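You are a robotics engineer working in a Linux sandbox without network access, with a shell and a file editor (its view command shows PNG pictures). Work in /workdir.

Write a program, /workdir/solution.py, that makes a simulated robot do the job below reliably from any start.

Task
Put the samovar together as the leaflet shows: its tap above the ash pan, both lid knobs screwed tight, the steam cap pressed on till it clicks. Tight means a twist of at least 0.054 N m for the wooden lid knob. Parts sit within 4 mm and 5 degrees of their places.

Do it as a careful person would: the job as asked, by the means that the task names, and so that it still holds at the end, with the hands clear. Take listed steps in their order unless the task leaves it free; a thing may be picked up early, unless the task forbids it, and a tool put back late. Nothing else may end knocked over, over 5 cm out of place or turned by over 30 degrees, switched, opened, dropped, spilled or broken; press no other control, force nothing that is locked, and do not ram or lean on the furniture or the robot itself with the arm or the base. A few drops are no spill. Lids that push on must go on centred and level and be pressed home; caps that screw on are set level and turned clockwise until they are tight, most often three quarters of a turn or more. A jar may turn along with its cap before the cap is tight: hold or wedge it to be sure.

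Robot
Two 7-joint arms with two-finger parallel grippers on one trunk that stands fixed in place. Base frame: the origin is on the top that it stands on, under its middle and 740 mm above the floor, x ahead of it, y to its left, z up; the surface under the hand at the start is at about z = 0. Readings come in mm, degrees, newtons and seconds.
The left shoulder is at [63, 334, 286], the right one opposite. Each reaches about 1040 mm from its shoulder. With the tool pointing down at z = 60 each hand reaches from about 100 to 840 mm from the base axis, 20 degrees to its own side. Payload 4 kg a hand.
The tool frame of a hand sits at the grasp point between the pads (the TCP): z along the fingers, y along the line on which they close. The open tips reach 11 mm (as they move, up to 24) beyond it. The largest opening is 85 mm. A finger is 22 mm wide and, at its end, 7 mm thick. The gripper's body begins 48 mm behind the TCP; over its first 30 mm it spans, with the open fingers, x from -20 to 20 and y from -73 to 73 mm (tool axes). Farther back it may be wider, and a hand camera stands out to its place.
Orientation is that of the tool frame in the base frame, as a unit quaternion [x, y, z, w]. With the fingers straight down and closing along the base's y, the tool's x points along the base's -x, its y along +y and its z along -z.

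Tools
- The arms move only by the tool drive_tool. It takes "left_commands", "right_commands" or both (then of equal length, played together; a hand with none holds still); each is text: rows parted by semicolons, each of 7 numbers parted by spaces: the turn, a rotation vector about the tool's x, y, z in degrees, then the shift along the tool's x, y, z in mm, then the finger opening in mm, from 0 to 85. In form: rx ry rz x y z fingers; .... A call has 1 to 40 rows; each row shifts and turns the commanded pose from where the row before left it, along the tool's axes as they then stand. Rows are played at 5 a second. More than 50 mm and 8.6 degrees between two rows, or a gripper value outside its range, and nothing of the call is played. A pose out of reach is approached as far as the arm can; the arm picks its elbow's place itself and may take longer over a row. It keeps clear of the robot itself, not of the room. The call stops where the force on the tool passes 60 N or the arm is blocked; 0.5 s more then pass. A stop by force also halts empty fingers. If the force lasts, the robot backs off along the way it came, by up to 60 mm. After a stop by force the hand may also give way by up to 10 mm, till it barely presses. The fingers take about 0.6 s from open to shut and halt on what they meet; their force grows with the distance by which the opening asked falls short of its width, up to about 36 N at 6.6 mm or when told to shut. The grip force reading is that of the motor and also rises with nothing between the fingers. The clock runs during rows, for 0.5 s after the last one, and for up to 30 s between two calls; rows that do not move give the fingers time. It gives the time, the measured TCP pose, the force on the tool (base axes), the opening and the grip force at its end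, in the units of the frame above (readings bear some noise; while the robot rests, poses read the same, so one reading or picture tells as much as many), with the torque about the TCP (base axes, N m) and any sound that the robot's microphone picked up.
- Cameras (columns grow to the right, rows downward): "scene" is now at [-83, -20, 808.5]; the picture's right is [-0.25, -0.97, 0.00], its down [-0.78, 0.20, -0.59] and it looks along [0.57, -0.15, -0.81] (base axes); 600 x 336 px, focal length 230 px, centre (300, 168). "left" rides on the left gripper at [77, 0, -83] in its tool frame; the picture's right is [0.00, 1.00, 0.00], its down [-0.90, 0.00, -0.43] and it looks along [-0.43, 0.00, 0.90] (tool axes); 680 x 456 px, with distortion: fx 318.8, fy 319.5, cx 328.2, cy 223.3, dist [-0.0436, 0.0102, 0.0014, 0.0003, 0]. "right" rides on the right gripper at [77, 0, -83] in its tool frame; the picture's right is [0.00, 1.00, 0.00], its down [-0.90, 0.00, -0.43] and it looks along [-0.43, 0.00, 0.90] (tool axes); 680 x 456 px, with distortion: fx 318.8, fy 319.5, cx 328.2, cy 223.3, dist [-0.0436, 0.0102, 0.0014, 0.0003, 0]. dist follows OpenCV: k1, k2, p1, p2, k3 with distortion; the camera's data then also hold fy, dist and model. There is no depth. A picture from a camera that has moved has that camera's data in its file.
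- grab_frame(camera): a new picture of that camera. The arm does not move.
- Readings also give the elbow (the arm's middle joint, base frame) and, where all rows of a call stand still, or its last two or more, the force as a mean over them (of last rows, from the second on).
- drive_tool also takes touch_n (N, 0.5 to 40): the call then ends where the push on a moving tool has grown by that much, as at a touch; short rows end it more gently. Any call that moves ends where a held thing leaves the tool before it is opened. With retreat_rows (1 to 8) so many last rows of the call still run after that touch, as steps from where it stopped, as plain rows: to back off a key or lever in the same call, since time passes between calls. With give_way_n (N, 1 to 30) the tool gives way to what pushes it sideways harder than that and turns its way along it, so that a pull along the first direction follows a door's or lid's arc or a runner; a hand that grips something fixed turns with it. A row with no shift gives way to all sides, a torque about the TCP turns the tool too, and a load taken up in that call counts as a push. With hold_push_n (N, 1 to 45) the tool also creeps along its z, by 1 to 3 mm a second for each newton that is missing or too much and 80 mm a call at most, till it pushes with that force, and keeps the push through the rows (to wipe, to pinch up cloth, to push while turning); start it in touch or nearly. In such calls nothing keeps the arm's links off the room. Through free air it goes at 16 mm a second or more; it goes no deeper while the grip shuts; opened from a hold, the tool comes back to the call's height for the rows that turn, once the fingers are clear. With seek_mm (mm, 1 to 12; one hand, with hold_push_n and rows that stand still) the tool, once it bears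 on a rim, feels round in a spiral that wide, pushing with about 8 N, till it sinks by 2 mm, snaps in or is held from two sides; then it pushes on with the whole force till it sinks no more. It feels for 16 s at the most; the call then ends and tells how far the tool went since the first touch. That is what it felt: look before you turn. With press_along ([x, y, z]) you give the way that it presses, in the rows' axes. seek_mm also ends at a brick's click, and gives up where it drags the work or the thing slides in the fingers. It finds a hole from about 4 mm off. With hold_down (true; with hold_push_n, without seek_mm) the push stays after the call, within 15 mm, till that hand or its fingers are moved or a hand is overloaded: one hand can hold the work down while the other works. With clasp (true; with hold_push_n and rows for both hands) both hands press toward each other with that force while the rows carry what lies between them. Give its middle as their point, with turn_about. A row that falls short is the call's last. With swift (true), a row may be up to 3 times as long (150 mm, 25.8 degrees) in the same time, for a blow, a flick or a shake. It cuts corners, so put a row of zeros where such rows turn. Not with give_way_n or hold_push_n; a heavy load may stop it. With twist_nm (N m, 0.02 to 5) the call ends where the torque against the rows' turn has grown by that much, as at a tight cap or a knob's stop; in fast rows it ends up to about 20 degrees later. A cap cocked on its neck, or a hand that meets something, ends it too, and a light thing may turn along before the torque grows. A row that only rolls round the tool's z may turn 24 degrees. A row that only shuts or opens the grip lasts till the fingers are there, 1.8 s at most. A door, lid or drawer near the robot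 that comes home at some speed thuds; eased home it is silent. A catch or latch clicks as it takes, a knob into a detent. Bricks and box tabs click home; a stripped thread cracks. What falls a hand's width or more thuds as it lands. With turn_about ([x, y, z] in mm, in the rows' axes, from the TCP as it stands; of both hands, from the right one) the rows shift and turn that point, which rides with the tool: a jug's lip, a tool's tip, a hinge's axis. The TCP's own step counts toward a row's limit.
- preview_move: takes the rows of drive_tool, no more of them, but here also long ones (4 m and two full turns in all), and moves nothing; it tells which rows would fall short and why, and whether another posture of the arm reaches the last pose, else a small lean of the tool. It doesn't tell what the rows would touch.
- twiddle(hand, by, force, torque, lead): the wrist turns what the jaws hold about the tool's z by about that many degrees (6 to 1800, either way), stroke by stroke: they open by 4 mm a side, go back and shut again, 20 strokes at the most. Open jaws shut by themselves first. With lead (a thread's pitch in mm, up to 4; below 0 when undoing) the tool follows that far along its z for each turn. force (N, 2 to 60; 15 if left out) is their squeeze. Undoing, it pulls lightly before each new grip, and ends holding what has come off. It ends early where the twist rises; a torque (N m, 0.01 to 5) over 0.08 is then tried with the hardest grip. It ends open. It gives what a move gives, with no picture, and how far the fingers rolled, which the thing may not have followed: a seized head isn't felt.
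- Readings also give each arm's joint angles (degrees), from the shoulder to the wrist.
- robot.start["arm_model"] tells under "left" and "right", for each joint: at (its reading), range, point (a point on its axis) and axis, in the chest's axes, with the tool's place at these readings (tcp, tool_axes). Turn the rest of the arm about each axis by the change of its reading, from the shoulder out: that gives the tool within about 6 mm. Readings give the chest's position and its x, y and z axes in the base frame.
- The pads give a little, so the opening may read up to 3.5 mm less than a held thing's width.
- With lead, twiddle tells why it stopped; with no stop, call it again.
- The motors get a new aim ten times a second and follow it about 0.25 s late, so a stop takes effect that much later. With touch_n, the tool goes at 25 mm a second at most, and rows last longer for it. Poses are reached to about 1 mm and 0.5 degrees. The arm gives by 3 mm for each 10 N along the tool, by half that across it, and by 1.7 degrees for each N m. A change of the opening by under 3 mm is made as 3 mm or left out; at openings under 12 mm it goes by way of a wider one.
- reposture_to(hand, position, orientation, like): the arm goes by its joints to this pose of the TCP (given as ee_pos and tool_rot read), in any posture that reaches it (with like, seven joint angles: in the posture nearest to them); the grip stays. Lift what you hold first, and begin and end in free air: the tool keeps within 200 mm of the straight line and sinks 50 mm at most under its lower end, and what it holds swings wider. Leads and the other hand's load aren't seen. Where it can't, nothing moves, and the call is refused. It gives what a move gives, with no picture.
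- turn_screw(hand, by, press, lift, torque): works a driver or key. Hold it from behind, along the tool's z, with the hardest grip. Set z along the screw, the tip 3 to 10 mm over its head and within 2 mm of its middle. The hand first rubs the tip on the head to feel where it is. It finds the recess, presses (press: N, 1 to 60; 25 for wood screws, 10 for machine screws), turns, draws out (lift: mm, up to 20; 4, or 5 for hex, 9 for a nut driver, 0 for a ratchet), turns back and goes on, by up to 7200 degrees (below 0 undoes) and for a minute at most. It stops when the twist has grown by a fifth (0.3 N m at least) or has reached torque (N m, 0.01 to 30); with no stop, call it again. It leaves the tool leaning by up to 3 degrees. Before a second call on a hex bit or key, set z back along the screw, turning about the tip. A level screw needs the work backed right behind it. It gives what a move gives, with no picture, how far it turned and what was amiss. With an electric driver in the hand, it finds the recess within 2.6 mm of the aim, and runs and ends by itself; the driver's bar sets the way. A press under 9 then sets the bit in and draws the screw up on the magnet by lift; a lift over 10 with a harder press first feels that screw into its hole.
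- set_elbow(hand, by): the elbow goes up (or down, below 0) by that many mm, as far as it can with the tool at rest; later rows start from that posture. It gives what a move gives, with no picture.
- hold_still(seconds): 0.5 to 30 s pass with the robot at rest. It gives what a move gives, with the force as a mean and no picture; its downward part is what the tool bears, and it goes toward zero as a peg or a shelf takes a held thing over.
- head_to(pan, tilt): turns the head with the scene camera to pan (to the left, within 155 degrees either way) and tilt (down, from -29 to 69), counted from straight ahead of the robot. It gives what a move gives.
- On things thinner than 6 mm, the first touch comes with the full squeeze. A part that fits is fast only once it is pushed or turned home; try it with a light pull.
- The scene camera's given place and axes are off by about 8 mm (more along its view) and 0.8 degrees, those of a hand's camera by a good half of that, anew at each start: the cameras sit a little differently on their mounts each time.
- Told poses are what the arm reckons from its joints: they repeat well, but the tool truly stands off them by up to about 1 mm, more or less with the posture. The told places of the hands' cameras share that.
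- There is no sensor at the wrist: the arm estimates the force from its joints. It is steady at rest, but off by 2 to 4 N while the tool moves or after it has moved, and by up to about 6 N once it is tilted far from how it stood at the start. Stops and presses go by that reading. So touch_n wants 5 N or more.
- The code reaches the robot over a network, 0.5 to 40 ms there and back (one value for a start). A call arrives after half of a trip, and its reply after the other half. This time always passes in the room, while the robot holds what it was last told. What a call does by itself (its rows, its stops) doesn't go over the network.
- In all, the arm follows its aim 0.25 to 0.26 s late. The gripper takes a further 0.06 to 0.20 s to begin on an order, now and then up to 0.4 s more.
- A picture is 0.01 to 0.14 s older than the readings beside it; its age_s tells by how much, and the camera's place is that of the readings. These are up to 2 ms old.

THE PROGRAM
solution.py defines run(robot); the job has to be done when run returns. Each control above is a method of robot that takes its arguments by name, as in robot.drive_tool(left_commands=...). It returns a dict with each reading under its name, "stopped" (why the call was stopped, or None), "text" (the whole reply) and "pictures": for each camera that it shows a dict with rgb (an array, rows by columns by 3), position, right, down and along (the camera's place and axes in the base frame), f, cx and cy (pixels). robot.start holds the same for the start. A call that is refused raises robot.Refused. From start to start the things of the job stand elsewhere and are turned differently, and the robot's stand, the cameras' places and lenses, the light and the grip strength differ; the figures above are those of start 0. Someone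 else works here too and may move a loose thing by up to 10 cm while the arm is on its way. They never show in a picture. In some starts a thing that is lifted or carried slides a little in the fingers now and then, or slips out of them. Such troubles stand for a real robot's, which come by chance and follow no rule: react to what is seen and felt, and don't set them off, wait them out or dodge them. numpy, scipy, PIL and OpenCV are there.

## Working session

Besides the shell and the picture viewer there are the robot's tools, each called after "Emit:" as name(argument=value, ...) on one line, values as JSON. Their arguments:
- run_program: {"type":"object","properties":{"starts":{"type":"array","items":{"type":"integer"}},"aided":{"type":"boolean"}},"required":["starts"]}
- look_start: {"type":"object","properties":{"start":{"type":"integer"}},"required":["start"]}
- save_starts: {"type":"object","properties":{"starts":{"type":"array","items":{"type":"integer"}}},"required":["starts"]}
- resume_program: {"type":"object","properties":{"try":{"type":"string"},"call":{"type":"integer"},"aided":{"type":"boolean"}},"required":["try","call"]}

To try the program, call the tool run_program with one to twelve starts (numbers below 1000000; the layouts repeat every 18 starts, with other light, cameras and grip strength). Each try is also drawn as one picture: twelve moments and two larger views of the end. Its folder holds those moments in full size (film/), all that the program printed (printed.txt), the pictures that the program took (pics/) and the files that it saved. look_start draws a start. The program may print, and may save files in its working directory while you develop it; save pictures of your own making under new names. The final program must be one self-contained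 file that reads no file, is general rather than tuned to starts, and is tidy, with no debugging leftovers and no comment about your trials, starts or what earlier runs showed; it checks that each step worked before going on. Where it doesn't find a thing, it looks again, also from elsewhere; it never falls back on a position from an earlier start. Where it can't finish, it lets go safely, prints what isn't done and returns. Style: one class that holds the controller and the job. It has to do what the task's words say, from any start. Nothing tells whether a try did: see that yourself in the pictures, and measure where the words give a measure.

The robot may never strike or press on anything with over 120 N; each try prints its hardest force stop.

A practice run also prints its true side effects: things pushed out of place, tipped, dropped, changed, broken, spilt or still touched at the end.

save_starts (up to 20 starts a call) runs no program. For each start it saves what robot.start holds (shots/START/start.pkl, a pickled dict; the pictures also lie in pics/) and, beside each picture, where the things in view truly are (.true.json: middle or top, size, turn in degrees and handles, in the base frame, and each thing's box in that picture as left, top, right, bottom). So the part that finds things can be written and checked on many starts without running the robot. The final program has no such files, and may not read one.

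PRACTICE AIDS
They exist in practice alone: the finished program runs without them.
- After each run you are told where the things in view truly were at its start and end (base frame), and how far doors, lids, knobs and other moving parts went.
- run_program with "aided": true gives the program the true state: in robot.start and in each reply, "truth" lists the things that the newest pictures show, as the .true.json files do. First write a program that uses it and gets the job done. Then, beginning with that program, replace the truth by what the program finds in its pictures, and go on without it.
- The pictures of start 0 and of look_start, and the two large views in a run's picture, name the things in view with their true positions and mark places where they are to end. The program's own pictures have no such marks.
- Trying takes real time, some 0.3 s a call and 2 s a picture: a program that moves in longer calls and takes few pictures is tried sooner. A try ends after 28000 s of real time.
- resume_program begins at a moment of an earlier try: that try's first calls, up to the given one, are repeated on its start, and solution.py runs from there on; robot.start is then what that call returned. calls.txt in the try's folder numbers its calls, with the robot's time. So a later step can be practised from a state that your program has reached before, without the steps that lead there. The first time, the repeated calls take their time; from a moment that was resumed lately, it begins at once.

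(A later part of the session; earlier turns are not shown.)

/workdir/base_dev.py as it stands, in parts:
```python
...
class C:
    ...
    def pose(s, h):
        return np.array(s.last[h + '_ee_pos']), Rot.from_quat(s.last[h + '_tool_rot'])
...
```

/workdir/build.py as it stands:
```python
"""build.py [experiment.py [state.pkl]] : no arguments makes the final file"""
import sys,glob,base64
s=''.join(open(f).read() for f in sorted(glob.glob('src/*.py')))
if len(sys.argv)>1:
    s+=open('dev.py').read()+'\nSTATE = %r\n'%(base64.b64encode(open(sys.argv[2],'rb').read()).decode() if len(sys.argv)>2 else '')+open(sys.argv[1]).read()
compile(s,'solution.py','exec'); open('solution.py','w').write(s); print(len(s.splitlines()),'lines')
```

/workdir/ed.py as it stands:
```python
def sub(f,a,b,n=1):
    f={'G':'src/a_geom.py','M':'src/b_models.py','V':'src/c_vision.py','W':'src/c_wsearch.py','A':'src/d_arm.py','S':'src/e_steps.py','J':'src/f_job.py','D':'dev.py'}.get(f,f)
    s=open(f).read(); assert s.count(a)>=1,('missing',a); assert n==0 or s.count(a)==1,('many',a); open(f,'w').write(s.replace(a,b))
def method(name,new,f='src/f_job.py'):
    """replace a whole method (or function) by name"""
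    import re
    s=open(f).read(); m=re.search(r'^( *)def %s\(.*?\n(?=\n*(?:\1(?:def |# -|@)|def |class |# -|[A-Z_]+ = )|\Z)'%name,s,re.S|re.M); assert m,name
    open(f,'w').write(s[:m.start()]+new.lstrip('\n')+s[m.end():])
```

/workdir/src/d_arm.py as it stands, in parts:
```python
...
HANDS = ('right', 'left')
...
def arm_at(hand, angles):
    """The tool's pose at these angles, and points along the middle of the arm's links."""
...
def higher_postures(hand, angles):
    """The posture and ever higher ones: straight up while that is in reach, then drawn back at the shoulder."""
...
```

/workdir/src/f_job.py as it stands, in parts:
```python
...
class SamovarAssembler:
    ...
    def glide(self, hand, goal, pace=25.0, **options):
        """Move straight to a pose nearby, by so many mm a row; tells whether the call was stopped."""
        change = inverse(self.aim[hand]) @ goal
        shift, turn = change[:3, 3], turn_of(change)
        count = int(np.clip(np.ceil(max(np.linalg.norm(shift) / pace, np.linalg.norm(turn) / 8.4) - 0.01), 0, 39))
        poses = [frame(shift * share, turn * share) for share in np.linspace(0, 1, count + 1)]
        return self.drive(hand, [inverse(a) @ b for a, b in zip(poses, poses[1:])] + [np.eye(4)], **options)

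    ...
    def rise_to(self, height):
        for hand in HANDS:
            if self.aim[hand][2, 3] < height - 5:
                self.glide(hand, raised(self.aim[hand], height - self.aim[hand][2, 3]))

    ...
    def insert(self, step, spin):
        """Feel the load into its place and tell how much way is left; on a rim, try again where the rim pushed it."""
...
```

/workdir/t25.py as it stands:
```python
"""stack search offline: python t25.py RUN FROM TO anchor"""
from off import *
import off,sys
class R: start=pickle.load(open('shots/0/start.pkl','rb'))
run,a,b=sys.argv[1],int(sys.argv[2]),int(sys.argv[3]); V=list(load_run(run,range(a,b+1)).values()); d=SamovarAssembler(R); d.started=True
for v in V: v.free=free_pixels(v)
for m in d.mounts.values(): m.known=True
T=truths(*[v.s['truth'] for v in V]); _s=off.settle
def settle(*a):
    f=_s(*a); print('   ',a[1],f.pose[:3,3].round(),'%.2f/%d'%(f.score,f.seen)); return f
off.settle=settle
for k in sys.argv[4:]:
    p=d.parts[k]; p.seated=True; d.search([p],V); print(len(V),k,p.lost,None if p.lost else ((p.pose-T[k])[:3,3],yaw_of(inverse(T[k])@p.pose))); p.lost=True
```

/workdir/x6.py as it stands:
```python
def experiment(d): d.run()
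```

```bash
cd /workdir && cat src/e_steps.py src/d_arm.py dev.py
```

```text
# ---------------------------------------------------------------- the leaflet's steps

ALL_ROUND = tuple(range(0, 360, 30))
TENTHS = tuple(range(0, 360, 36))
HALVES = (0, 180)


def step(name, base, seat, depth, grips, alike=(0,), **more):
    """A part's seat on its base, how deep it goes in, its grips, and the turns that leave it looking alike.

    It may also have a way in other than downward, a height at which it rests proud until it is fastened, a choice of
    spins at its seat, a firmer push, less slack to slide in the fingers, less way left at which it may be let go,
    and other grips by which it is turned once it sits.
    """
    usual = dict(kind=name, way=-UP, proud=0.0, spins=alike, push=5, slack=16, short=depth / 2, turning=grips)
    return Record(name=name, base=base, seat=np.array(seat), depth=depth, grips=grips, alike=alike, **{**usual, **more})


def varied(record, **changes):
    return Record(**{**vars(record), **changes})


def pinches(at, width, bite, yaws=(0,), leans=(0, -10, 10, -20, 20), roll=0, spare=14, about=(0,), cost=0):
    """Grips as tool poses in the part's frame, with the finger tips a bite beyond the point that they pinch.

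    A part that is held by its middle is a little nearer to the camera's side than its outline suggests.
    """
    return [Record(pose=upright((0, 0, 0), turn) @ pointing_down(at, yaw, lean, roll if yaw < 180 else -roll)
                   @ frame(UP * (bite - finger_reach(width))), width=width, cost=cost + abs(lean) / 4,
                   pinch=frame(UP * (finger_reach(width) - bite), (0, -lean, 0)),
                   bias=frame((0 if any(at[:2]) else 0.7, 0, 0)),
                   opening=min(width + spare, 85), release=min(width + spare - 6, 85))
            for turn in about for yaw in yaws for lean in leans]


STEPS = [
    step('ash pan', 'foot', (0, -19.3, 20), 69, way=np.array([0.0, 1.0, 0.0]),
         grips=[*pinches((0, -41, 13), 15.8, 7, [90], (-10, -15, -20)),
                *pinches((0, -41, 13), 15.8, 7, [270], (10, 15, 20))], slack=10, short=3.3),
    step('grate', 'foot', (0, 0, 62.5), 21.5, pinches((0, 0, 20), 14, 12), TENTHS),
    step('boiler', 'foot', (0, 0, 72.3), 12, pinches((0, 60.6, 115), 3, 20, HALVES, (0, -10, 10), roll=8, spare=28,
                                                     about=(0, 45, 135, 180, 225, 315)),
         short=4, turning=pinches((0, -120, 28), 7.6, 8, [90], (-10, -20), spare=20)),
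    step('tap plug', 'boiler', (0, -95, 28.7), 21.3, pinches((0, 0, 38), 27.8, 7, [90]), HALVES),
    step('flue pipe', 'boiler', (0, 0, 19.7), 13, pinches((0, 0, 138), 41.8, 13), ALL_ROUND),
    step('lid', 'boiler', (0, 0, 118), 43, pinches((0, 0, 16), 49.6, 2.5, range(45, 360, 90), [0]), slack=4,
         short=3.3),
    step('steam cap', 'lid', (0, 44, 12.5), 7, pinches((0, 0, 9), 15.8, 5), ALL_ROUND,
         proud=2.2, spins=(90, 270), push=12, slack=9, short=2.4),
    *[step(side + ' knob', 'lid', (x, 0, 12.5), 9, pinches((0, 0, 16), 20.8, 8, leans=[0]), ALL_ROUND,
           kind='knob', proud=4.2, spins=HALVES, push=12, slack=12, short=2.4)
      for side, x in (('left', -47), ('right', 47))],
    step('crown', 'flue pipe', (0, 0, 135.8), 14, pinches((0, 0, 36), 76.6, 9), ALL_ROUND),
    step('teapot', 'crown', (0, 0, 33.7), 7,
         grips=[*pinches((55.5, 0, 35), 8, 14, [0], (0, -10, 10)), *pinches((55.5, 0, 35), 8, 14, [180], [0], cost=8)]),
    step('strainer', 'teapot', (0, 0, 34.3), 31.7, pinches((0, 0, 37), 53.8, 4), ALL_ROUND),
    step('teapot lid', 'strainer', (0, 0, 34.3), 6.3, pinches((0, 0, 24), 13.4, 5.5), ALL_ROUND, slack=8),
]


def salvage(step, rest, spins):
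    """The step with grips for a fallen part: across its axis, leaning towards its top, or, if it is squat, anyhow."""
    lying, grips = resting(step.kind, rest), []
    points = carry(lying, body_of(step.kind).rows[:, :3])
    ways = [(carry(lying, UP * rest.pinch), rest.width, yaw, lean * side, 0)
            for lean in (-15, 0, 15, 30, 40, 50, 60) for yaw, side in ((0, 1), (180, -1))]
    if np.ptp(points[:, 0]) < 35:
        for yaw, lean, aside in product(range(0, 360, 30), (0, -25, 25), (0, -6, 6)):
            axes = upright((0, 0, 0), yaw)[:3, :3].T
            ways.append((UP * points[:, 2].max() / 2 + axes[0] * aside, np.ptp(points @ axes[1]), yaw, lean,
                         2 + abs(aside) / 2 + 8 * (yaw % 90 > 0)))
    for at, width, yaw, lean, cost in ways:
        grip = pinches(at, width, 6, [yaw], [lean], spare=12, cost=cost)[0]
        pose = raised(grip.pose, max(0, 1.5 - carry(grip.pose, finger_tips(width))[:, 2].min()))
        grips.append(varied(grip, pose=inverse(lying) @ pose, bias=np.eye(4)))
    return varied(step, grips=grips, spins=spins, alike=ALL_ROUND if rest.tilt == 180 else (0,))


def hover_height(step, grip):
    """How far above its grip the hand is well clear of the part, or has lifted it clear."""
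    return max(body_of(step.kind).rows[:, 2].max() + 45 - grip.pose[2, 3], 12 - step.depth * step.way[2])


# ---------------------------------------------------------------- the arms

HANDS = ('right', 'left')
SHOULDER = {'left': np.array([60, 330, 285.8]), 'right': np.array([60, -330, 285.8])}
SENSE = {'left': np.array([-1, 1, 1, 1, 1, 1, 1]), 'right': np.array([1, 1, -1, 1, -1, 1, -1])}
LOWEST = np.array([-175, -126, -175, 2, -175, -117, -175])
HIGHEST = np.array([175, 126, 175, 145, 175, 117, 175])
UPPER_ARM, FOREARM, WRIST_TO_TCP = 420.8, 314.4, 309.5
CAMERA = np.array([77.0, 0.0, -83.0])


def pointing_down(at, yaw, lean=0.0, roll=0.0):
    """A tool pose with the fingers down, leant about their closing line and rolled across it."""
    return upright(at, yaw) @ frame(turn=(roll, 0, 0)) @ frame(turn=(0, 180 + lean, 0))


def heading_of(pose):
    """The yaw of a tool that points down."""
    return np.degrees(np.arctan2(-pose[0, 1], pose[1, 1]))


def joint_angles(hand, pose):
    """The angles that reach the pose with the elbow high, and their least distance from a limit."""
    shoulder, wrist = SHOULDER[hand], carry(pose, -WRIST_TO_TCP * UP)
    span = np.linalg.norm(wrist - shoulder)
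    if not 200 < span < UPPER_ARM + FOREARM - 4:
        return None, -1.0
    line = (wrist - shoulder) / span
    along = (UPPER_ARM ** 2 - FOREARM ** 2 + span ** 2) / (2 * span)
    upward, swing = unit(UP - line * line[2]), np.radians(np.arange(-40, 41, 5))[:, None]
    outward = np.cos(swing) * upward + np.sin(swing) * np.cross(line, upward)
    upper = unit(along * line + np.sqrt(UPPER_ARM ** 2 - along ** 2) * outward)
    back = upper[:, :2] @ line[:2] < 0
    first = np.c_[np.arctan2(upper[:, 1], upper[:, 0]) + np.pi * back, np.arccos(upper[:, 2]) * (1 - 2 * back)]
    turn = Rotation.from_euler('ZY', first)
    lower = turn.inv().apply(unit(wrist - shoulder - UPPER_ARM * upper))
    second = np.c_[np.arctan2(lower[:, 1], lower[:, 0]), np.arccos(lower[:, 2])]
    rest = (turn * Rotation.from_euler('ZY', second)).inv().as_matrix() @ (pose[:3, :3] * [-1, -1, 1])
    third = np.c_[np.arctan2(rest[:, 1, 2], rest[:, 0, 2]), np.arccos(np.clip(rest[:, 2, 2], -1, 1)),
                  np.arctan2(rest[:, 2, 1], -rest[:, 2, 0])]
    angles = wrap(np.degrees(np.c_[first, second, third]) * SENSE[hand])
    margins = np.minimum(angles - LOWEST, HIGHEST - angles).min(1)
    best = np.argmax(np.minimum(margins, 15) - np.degrees(np.abs(swing[:, 0])) / 10)
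    return angles[best], margins[best]


def arm_at(hand, angles):
    """The tool's pose at these angles, and points along the middle of the arm's links."""
    angles = np.asarray(angles, float) * SENSE[hand]
    pose, joints = frame(SHOULDER[hand]), [SHOULDER[hand]]
    for turns, length in zip(np.split(angles, [2, 4]), (UPPER_ARM, FOREARM, WRIST_TO_TCP)):
        pose[:3, :3] = pose[:3, :3] @ Rotation.from_euler('ZYZ'[:len(turns)], turns, degrees=True).as_matrix()
        pose[:3, 3] += pose[:3, 2] * length
        joints.append(pose[:3, 3].copy())
    joints[-1] = carry(pose, -170 * UP)
    return pose @ upright((0, 0, 0), 180), np.vstack([spaced(a, b, 40) for a, b in zip(joints, joints[1:])])


def looking_at(point, distance, yaw, lean):
    """The tool pose that shows the point in the open part of the hand camera's picture."""
    pose = pointing_down((0, 0, 0), yaw, lean)
    sight = np.array([-np.sin(np.radians(17.5)), 0, np.cos(np.radians(17.5))])
    return moved(pose, point - carry(pose, CAMERA + distance * sight))


def higher_postures(hand, angles):
    """The posture and ever higher ones: straight up while that is in reach, then drawn back at the shoulder."""
    postures = [np.array(angles)]
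    for _ in range(6):
        higher, margin = joint_angles(hand, raised(arm_at(hand, postures[-1])[0], 60))
        if margin < 3 or np.abs(higher - postures[-1]).max() > 45:
            higher = np.clip(postures[-1] + [0, -7, 0, 0, 0, 7, 0], LOWEST + 2, HIGHEST - 2)
        postures.append(higher)
    return [tuple(posture.tolist()) for posture in postures]


def postures_between(start, end):
    return np.linspace(start, end, int(np.abs(np.subtract(start, end)) @ [4, 4, 3, 3, 2, 2, 1] / 6) + 2)


def wrist_first_or_last(start, end):
    """Stops between two postures that leave a long turn of the last joint to a quicker move of its own."""
    change = np.subtract(end, start)
    spare = np.sign(change[6]) * (abs(change[6]) - np.abs(change[:6]).max())
    if spare * np.sign(change[6]) < 30:
        return [[]]
    return [[(*start[:6], start[6] + spare)], [(*end[:6], end[6] - spare)], []]


# ================================================================ practice only
import pickle, base64, time
ATTEMPTS = 5
np.set_printoptions(precision=1, suppress=True, linewidth=200)
TRUE = {'samovar foot': 'foot', 'fire grate': 'grate', 'samovar boiler': 'boiler', 'flue pipe': 'flue pipe', 'boiler lid': 'lid',
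        'teapot crown': 'crown', 'porcelain teapot': 'teapot', 'tea strainer': 'strainer', 'teapot lid': 'teapot lid', 'ash pan': 'ash pan',
        'tap plug': 'tap plug', 'wooden lid knob': 'knob', 'steam cap': 'steam cap', 'samovar leaflet': 'leaflet'}
OFFSET = {'boiler': (0, -27.7), 'teapot': (-0.3, 0)}
def true_pose(t):
    kind = TRUE[t['name']]
    return upright([*t['centre'][:2], t['foot_top_z'][0]], t['yaw']) @ frame([*-np.array(OFFSET.get(kind, (0, 0))), 0])
class Spy:
    def __init__(s, robot, n=0): s.r, s.n, s.start, s.Refused, s.truth, s.log = robot, n, robot.start, robot.Refused, [], []; s.wall = {}; s.cpu = []; s.c0 = time.process_time(); s.owner = None
    def __getattr__(s, k):
        def call(**kw):
            s.n += 1; t0 = time.time(); s.cpu.append(time.process_time() - s.c0)
            try: r = getattr(s.r, k)(**kw)
            except s.Refused as e:
                s.n -= 1; s.owner.say('REFUSED', k, str(e)[:150]); raise
            s.wall[k] = s.wall.get(k, 0) + time.time() - t0; s.c0 = time.process_time()
            if r.get('truth'): s.truth = r['truth']
            s.log.append('%d %s %s -> %s' % (s.n, k, str(kw)[:260], r['text'][:1600] if k != 'grab_frame' else ''))
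            heard = re.findall(r'heard:.*', r['text'])
            if heard or k == 'twiddle' and r['stopped'] or k == 'reposture_to' and r['stopped']: s.owner.say('EVENT', k, heard, str(r['stopped'])[:70], re.findall(r'rolled: \S+', r['text']))
            return r
        return call
class Dev(SamovarAssembler):
    loud = False
    def __init__(s, robot):
        super().__init__(Spy(robot)); s.robot.owner = s; s.shots = []; s.lines = []; s.ctx = ''
    def say(s, *a):
        line = ' '.join(str(x) for x in (s.robot.n, *a)); s.lines.append(line)
        if s.loud: print(line)
    def err(s, part, pose):
        ts = [t for t in s.robot.truth if TRUE.get(t['name']) == part.kind]
        if not ts: return ''
        t = min(ts, key=lambda t: np.linalg.norm(true_pose(t)[:3, 3] - pose[:3, 3]))
        if t['tilt'] > 6 or tilt_of(pose) > 6: return 'cerr %s t%d/%.0f' % (carry(pose, (part.body.rows[:, :3].min(0) + part.body.rows[:, :3].max(0)) / 2) - t['centre'], t['tilt'], tilt_of(pose))
        return 'err %s %s t%d' % ((pose - true_pose(t))[:3, 3], '' if part.kind not in ('foot', 'ash pan', 'boiler', 'lid', 'tap plug', 'teapot') else '%.1f' % wrap(yaw_of(pose) - t['yaw']), t['tilt'])
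    def measure(s, part, views, leeway, reach):
        import sys
        found = super().measure(part, views, leeway, reach)
        if not found.sure and found.seen and s.robot.truth:
            ts = [true_pose(t) for t in s.robot.truth if TRUE.get(t['name']) == part.kind and t['tilt'] < 4]
            if any(distance(t, found.pose) < 3 for t in ts) and sys._getframe(1).f_code.co_name != 'confirm': s.say('FALSE ALARM')
        s.say(sys._getframe(1).f_code.co_name, part.name, '%.2f/%d' % (found.score, found.seen), (found.pose - part.pose)[:3, 3], 'y%.1f t%.1f' % (wrap(yaw_of(found.pose) - yaw_of(part.pose)), tilt_of(found.pose)), s.err(part, found.pose))
        return found
    def see_load(s, view):
        before = s.held.shown; found = super().see_load(view); h = s.held; c = inverse(view.tool @ h.grip.pinch) @ found.pose @ inverse(before) @ h.grip.pinch
        s.say(' load', h.part.name, '%.2f/%.2f/%d' % (found.score, h.score, found.seen), 'w%.1f' % s.state[h.hand + '_width'], c[:3, 3], turn_of(c), 'ADOPT' * (h.shown is not before), s.err(h.part, h.part.pose), 'stop' * bool(s.state['stopped']), 'lag', ((s.aim[h.hand] - view.tool) @ h.pose)[:3, 3])
        return found
    def examine(s, part):
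        r0 = rest_at(part.kind, part.pose).tilt; best = super().examine(part)
        s.say('examine', part.name, 'was', r0, 'now', rest_at(part.kind, best.pose).tilt, '%.2f/%d' % (best.score, best.seen), 'tilt %.0f' % tilt_of(best.pose), 'floor %.1f' % carry(best.pose, part.body.rows[:, :3])[:, 2].min(), 'lost' * part.lost, s.err(part, best.pose))
        return best
    def set_down(s, spot):
        part = s.held.part; hand = s.held.hand; super().set_down(spot); s.look(hand); s.say(' down', part.name, 'tilt %.0f' % tilt_of(spot), s.err(part, spot))
    def take(s, plan):
        step = plan.step
        s.say('PLAN', step.name, 't%.0f' % s.state['time_s'], plan.hand, 'gc', plan.grip.cost, 'turn', plan.turn, 'spin', plan.spin, 'cost %.1f' % plan.cost)
        super().take(plan); h = s.held
        s.say(' grip', 'w%.1f' % h.width, 'F', s.state[h.hand + '_grip_force'], '%.2f' % h.score, (h.pose - inverse(h.grip.pose))[:3, 3], s.err(h.part, s.tool(h.hand) @ h.pose))
    def insert(s, step, spin):
        n = len(s.shots); h = s.held; seat = s.seat_of(step, spin); s.say(' lag', ((s.aim[h.hand] - s.tool(h.hand)) @ h.pose)[:3, 3]); r = super().insert(step, spin)
        s.say(' in', s.held.part.name, 'pecks', (len(s.shots) - n) // 2, (s.held.part.pose - seat)[:3, 3], 'F', s.state[s.held.hand + '_ft_force']); return r
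    def search(s, parts, views):
        super().search(parts, views)
        s.say('search', len(views), 't%.0f' % s.state['time_s'], 'missing', [p.name for p in parts if p.lost], [(p.name, p.pose[:3, 3].round().tolist()) for p in parts if not p.lost and len(parts) < 4])
    def survey(s):
        super().survey(); s.say('mounts', {h: m.change.round(1).tolist() for h, m in s.mounts.items()}, 'leaflet', len(s.leaflet))
    def find_front(s):
        super().find_front(); s.say('front', s.foot.pose[:3, 3], '%.1f' % yaw_of(s.foot.pose), s.err(s.foot, s.foot.pose))
    def persist(s, name, action):
        def logged():
            try: action()
            except Setback as e:
                s.say('SETBACK', name, e); raise
            finally: s.dump()
        s.mark(); super().persist(name, logged)
    def twists(s):
        T = {TRUE.get(t['name']): t['yaw'] for t in s.robot.truth}
        return ' '.join('%s %.1f/%s' % (st.name, s.twist(st, s.parts[st.name].pose), '%.0f' % wrap(T[st.kind] - T['foot'], 360 / len(st.alike)) if st.kind in T and 'foot' in T else '?') for st in STEPS if st.kind in ('boiler', 'tap plug', 'lid', 'teapot') and s.parts[st.name].seated)
    def review(s):
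        super().review(); s.say('REVIEW t%.0f' % s.state['time_s'], s.twists())
    def turn_back(s, step):
        s.say('TURN', step.name, '%.1f' % s.twist(step, s.parts[step.name].pose)); r = super().turn_back(step); s.say(' turned', r); return r
    def screw_tight(s, hand):
        n = s.robot.n; super().screw_tight(hand); s.say(' screwed', (s.robot.n - n - 1) // 2, 'strokes')
    def look(s, hand):
        n = s.robot.n + 1
        s.shots.append(dict(n=n, hand=hand, tool=s.tool(hand), w=s.state[hand + '_width'], mount=s.mounts[hand].change.copy(),
                            poses={k: None if p.lost else p.pose for k, p in s.parts.items()}, seated=[k for k, p in s.parts.items() if p.seated], joined=[k for k, p in s.parts.items() if p.joined], held=s.held and s.held.part.name, inhand=s.held and s.held.pose))
        try: v = super().look(hand)
        finally: s.shots[-1]['truth'] = s.robot.truth
        s.last = v; v.n = n
        return v
    def mark(s):
        pickle.dump(dict(n=s.robot.n, aim=s.aim, opening=s.opening, mounts={h: vars(m) for h, m in s.mounts.items()}, leaflet=s.leaflet.astype(np.float32), front=s.front_known,
                         parts={k: {a: b for a, b in vars(p).items() if a not in ('body', 'marks')} for k, p in s.parts.items()}, undone=s.undone), open('state%03d.pkl' % s.robot.n, 'wb'))
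    def restore(s):
        d = pickle.loads(base64.b64decode(STATE)); s.robot.n = d['n']; s.opening = d['opening']; s.leaflet = d['leaflet']; s.front_known = d['front']; s.started = True
        for h, m in d['mounts'].items(): vars(s.mounts[h]).update(m)
        for k, p in d['parts'].items(): vars(s.parts[k]).update(p)
        s.state = s.robot.r.start; s.aim = d['aim']; s.undone = d['undone']
        for st in STEPS:
            if s.parts[st.name].joined: s.join(st)
    def dump(s):
        pickle.dump(s.shots, open('shots.pkl', 'wb')); open('log.txt', 'w').write('\n'.join(s.robot.log)); open('lines.txt', 'w').write('\n'.join(s.lines))
def run(robot):
    d = Dev(robot)
    try:
        if STATE: d.restore()
        experiment(d)
    except Exception:
        import traceback; print(re.sub(r"\n    .*", "", traceback.format_exc())[-900:])
    finally:
        d.say('end t%.0f' % d.state['time_s'], 'wall', {k: round(v) for k, v in d.robot.wall.items()}, 'cpu', round(sum(d.robot.cpu)), 'MB', __import__('resource').getrusage(0).ru_maxrss // 1024); d.dump()
```

```bash
cd /workdir && python build.py x6.py && (timeout 550 python fake.py 0 quiet 2>&1 | tail -8) 
```

```text
1981 lines
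The samovar is assembled.
0 sim 884 {'drive': 382, 'roll': 74, 'reposture': 189, 'twiddle': 238} cpu 28
```

```bash
cd /workdir && nproc && free -g && (timeout 550 python fake.py 5 quiet 2>&1 | tail -8) 
```

```text
2
               total        used        free      shared  buff/cache   available
Mem:               3           0           3           0           0           3
Swap:              0           0           0
The samovar is assembled.
5 sim 891 {'drive': 382, 'roll': 82, 'reposture': 189, 'twiddle': 238} cpu 28
```

```bash
cd /workdir && (timeout 280 python fake.py 0 quiet move:foot:300 2>&1 | tail -6) & cd /workdir && (timeout 280 python fake.py 0 quiet drop:lid 2>&1 | tail -6); wait; cd /workdir; (timeout 280 python fake.py 0 quiet fall:knob 2>&1 | tail -6) & (timeout 280 python t25.py 018_start138 240 322 boiler 2>&1 | tail -6); wait
```

```text
  File "<string>", line 1878, in call
  File "/workdir/fake.py", line 98, in drive_tool
  File "/workdir/fake.py", line 67, in put
AssertionError: ('reach', array([[  0. ,   1. ,   0. , 650. ],

0 sim 339 {'drive': 175, 'roll': 52, 'reposture': 113} cpu 20
Setback with the lid: it slipped out of the fingers.
The samovar is assembled.
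0 sim 941 {'drive': 394, 'roll': 87, 'reposture': 222, 'twiddle': 238} cpu 35
    boiler [ 484. -180.   72.] 0.58/4125
    boiler [ 465. -179.   72.] 0.16/4670
    boiler [ 499. -190.   72.] 0.14/4099
    boiler [ 481. -198.   72.] 0.16/4113
33 boiler False (array([0.46, 0.4 , 0.3 ]), np.float64(-0.3148620768680223))
FELL knob 124 [618. -77.] top to 6 gap 39 t313
Setback with the left knob: it slipped out of the fingers.
    salvage right cost 14 gc 4
    salvage right cost 20 gc 8
The samovar is assembled.
0 sim 1008 {'drive': 428, 'roll': 107, 'reposture': 235, 'twiddle': 238} cpu 49
```

```bash
cd /workdir && (timeout 500 python fake.py 0 loud move:foot:300 2>&1 | tail -32 | cut -c1-220); sed -n 55,110p fake.py
```

```text
220  load steam cap 0.70/0.70/100 w15.8 [ 0.  0. -0.] [0. 0. 0.]   stop lag [ 0. -0.  0.]
220  in steam cap pecks 1 [-0.  0.  0.] F [0.0, 0.0, 0.0]
226 EVENT drive_tool ['heard: snap'] row's line []
229 confirm steam cap 0.70/100 [-0.6  0.4  0. ] y0.0 t0.0 
229 PLAN left knob t296 right gc 0.0 turn 180 spin 180 cost 15.2
234 take left knob 0.70/100 [0. 0. 0.] y0.0 t0.0 
238  grip w20.8 F 0.1 0.70 [ 0.7  0.  -0. ] 
244  load left knob 0.70/0.70/100 w20.8 [-0. -0. -0.] [-0.  0. -0.]    lag [-0.  0.  0.]
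246  load left knob 0.70/0.70/100 w20.8 [-0. -0. -0.] [-0. -0. -0.]    lag [-0.  0.  0.]
246 bring lid 0.10/100 [0. 0. 0.] y0.0 t0.0 
246 SETBACK left knob the samovar has been moved
Setback with the left knob: the samovar has been moved.
251  load left knob 0.70/0.70/100 w20.8 [-0.  0. -0.] [0. 0. 0.]    lag [-0.  0.  0.]
257  down left knob tilt 0 
Traceback (most recent call last):
  File "<string>", line 1974, in run
  File "<string>", line 1981, in experiment
  File "<string>", line 1850, in run
  File "<string>", line 1831, in build
  File "<string>", line 1940, in persist
  File "<string>", line 1819, in persist
  File "<string>", line 1307, in find_samovar_again
  File "<string>", line 1111, in rise_to
  File "<string>", line 1012, in glide
  File "<string>", line 993, in drive
  File "<string>", line 1878, in call
  File "/workdir/fake.py", line 98, in drive_tool
  File "/workdir/fake.py", line 67, in put
AssertionError: ('reach', array([[  0. ,   1. ,   0. , 650. ],

258 end t337 wall {'drive_tool': 0, 'reposture_to': 0, 'grab_frame': 0} cpu 16 MB 176
0 sim 339 {'drive': 175, 'roll': 52, 'reposture': 113} cpu 15
def shove(w,P):
    on=[st.kind for st in STEPS if st.base==w.kind]
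    for o in W:
        if o.kind in on and any(distance(w.pose@frame(st.seat),o.pose)<7 for st in STEPS if st.base==w.kind and st.kind==o.kind): shove(o,P@inverse(w.pose)@o.pose)
    w.pose=P
class Fake:
    class Refused(Exception): pass
    def __init__(s): s.start=dict(S,truth=truth*('truth' in TROUBLE),stopped=None,text=''); s.s=dict(s.start); s.held=None; s.turned=0; s.cost={}; s.nheld=0
    def put(s,h,T,q,dt,what):
        s.s=dict(s.s,stopped=None,text=''); s.s[h+'_ee_pos']=T[:3,3].tolist(); s.s[h+'_tool_rot']=Rotation.from_matrix(T[:3,:3]).as_quat().tolist(); s.s['time_s']+=dt
        s.cost[what]=s.cost.get(what,0)+dt
        if q is None:
            q,m=joint_angles(h,T); assert m>0,('reach',T)
        s.s[h+'_joint angles']=list(q)
        if s.held and s.held[0]==h:
            shove(s.held[1],T@s.held[2]); s.nheld+=1
            if 'drop:'+s.held[1].kind.replace(' ','_') in TROUBLE and s.nheld==2:
                TROUBLE.remove('drop:'+s.held[1].kind.replace(' ','_')); w=s.held[1]; w.pose=upright((*(w.pose[:2,3]+5),8),yaw_of(w.pose)+10); s.held=None; s.s[h+'_width']=0
            if s.held: s.fall(h)
        return s.s
    def fall(s,h):
        w=s.held[1]; key='fall:'+w.kind.replace(' ','_')
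        if key in TROUBLE and s.nheld==int(os.environ.get('NH',1)):
            TROUBLE.remove(key); r=FALLEN[w.kind][RNG.integers(len(FALLEN[w.kind]))]; tree=cKDTree(np.vstack([carry(o.pose,body_of(o.kind).skin)[:,:2] for o in W if o is not w]))
            while True:
                xy=w.pose[:2,3]+RNG.uniform(-70,70,2); P=upright((*xy,8*RNG.integers(2)),RNG.uniform(0,360))@resting(w.kind,r)
                if tree.query(carry(P,body_of(w.kind).skin)[:,:2])[0].min()>2 and xy[0]<715: break
            w.pose=P; s.held=None; s.s[h+'_width']=0; print('FELL',w.kind,r.tilt,xy.round(),'top to %.0f'%np.degrees(np.arctan2(P[1,2],P[0,2])),'gap %.0f'%tree.query(carry(P,body_of(w.kind).skin)[:,:2])[0].min(),'t%.0f'%s.s['time_s'])
    def T(s,h): return frame(s.s[h+'_ee_pos'],Rotation.from_quat(s.s[h+'_tool_rot']).as_rotvec(degrees=True))
    def drive_tool(s,**k):
        h='left' if 'left_commands' in k else 'right'; T=T0=s.T(h); rows=[[float(x) for x in r.split()] for r in k[h+'_commands'].split(';')]
        assert len(rows)<=40; stop=None; dt=.5; text=''
        for v in rows:
            assert np.linalg.norm(v[3:6])<=50 and np.linalg.norm(v[:3])<=8.6 and 0<=v[6]<=85,v
            T2=T@frame(v[3:6],v[:3]); dt+=max(.2,np.linalg.norm(v[3:6])/25*('touch_n' in k))
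            if s.held and s.held[0]==h and 'touch_n' in k:
                w=s.held[1]; P=T2@s.held[2]; step=[x for x in STEPS if x.kind==w.kind][0]
                z=8 if np.linalg.norm((P-W0.pose)[:2,3])>110 else SEAT[step.name]+step.proud
                low=carry(P,body_of(w.kind).rows[:,:3])[:,2].min() if z==8 else P[2,3]
                if low<z and step.way[2]: T=raised(T2,z-low); stop="row's line"; break
            if not s.held and k.get('touch_n',0)>=16: text='heard: snap'; w=[w for w in W if w.kind=='steam cap'][0]; w.pose[2,3]=SEAT['steam cap']; stop="row's line"; break
            T=T2
        q=s.s[h+'_joint angles']; roll=np.abs(T[:3,2:]-T0[:3,2:]).max()<.01
        s.put(h,T,[*q[:6],q[6]+SENSE[h][6]*sum(r[2] for r in rows)] if roll else None,dt,'roll' if roll and len(rows)>1 else 'drive'); o=rows[-1][6]
        assert abs(s.s[h+'_joint angles'][6])<=175
        if o==0 and not s.held and s.s[h+'_width']>0:
            c=[(np.linalg.norm(carry(w.pose,g.pose[:3,3])-T[:3,3]),i,g.width) for i,w in enumerate(W) for x in STEPS if x.kind==w.kind for g in (x.grips+x.turning if tilt_of(w.pose)<30 else salvage(x,rest_at(w.kind,w.pose),0).grips)]
            if min(c)[0]<(8 if tilt_of(W[min(c)[1]].pose)<30 else 35): w=W[min(c)[1]]; s.held=(h,w,inverse(T)@w.pose,min(c)[2] if tilt_of(w.pose)<30 else LAST[0].width); s.nheld=0
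        if o>0 and s.held and s.held[0]==h: s.held=None
        s.s[h+'_width']=s.held[3] if s.held and s.held[0]==h else o; s.s['stopped']=stop; s.s['text']=text; return s.s
    def reposture_to(s,hand,position,orientation,like):
        for t in list(TROUBLE):
            if t.startswith('move:') and s.s['time_s']>float(t.split(':')[2]):
                TROUBLE.remove(t); w=[w for w in W if w.kind==t.split(':')[1].replace('_',' ')][0]; shove(w,moved(w.pose,(-50,40,0),(0,0,20)))
        return s.put(hand,frame(position,Rotation.from_quat(orientation).as_rotvec(degrees=True)),like,1+np.abs(np.subtract(like,s.s[hand+'_joint angles'])).max()/20,'reposture')
    def twiddle(s,hand,by,**k):
```

```bash
cd /workdir && cat > /tmp/e.py <<'EOF'
import sys; sys.path.insert(0,'/workdir')
from ed import *
method('rise_to', '''    def rise_to(self, height):
        for hand in HANDS:
            poses = [arm_at(hand, angles)[0] for angles in higher_postures(hand, self.state[hand + '_joint angles'])]
            if poses[0][2, 3] < height - 5:
                self.glide(hand, next((pose for pose in poses if pose[2, 3] > height - 5), poses[-1]))
''')
EOF
python /tmp/e.py && grep -n -A7 'def rise_to' src/f_job.py && python build.py x6.py && ( (timeout 280 python fake.py 0 quiet move:foot:300 2>&1 | tail -6) & (timeout 280 python fake.py 5 quiet move:foot:700 2>&1 | tail -6); wait)
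```

```text
173:    def rise_to(self, height):
174-        for hand in HANDS:
175-            poses = [arm_at(hand, angles)[0] for angles in higher_postures(hand, self.state[hand + '_joint angles'])]
176-            if poses[0][2, 3] < height - 5:
177-                self.glide(hand, next((pose for pose in poses if pose[2, 3] > height - 5), poses[-1]))
178-
179-    def make_way_for(self, hand):
180-        self.park(HANDS[hand == HANDS[0]])
1982 lines
Setback with the alignment: the samovar has been moved.
The samovar is assembled.
5 sim 926 {'drive': 388, 'roll': 99, 'reposture': 201, 'twiddle': 238} cpu 33
Setback with the left knob: the samovar has been moved.
The samovar is assembled.
0 sim 942 {'drive': 406, 'roll': 85, 'reposture': 214, 'twiddle': 238} cpu 37
```

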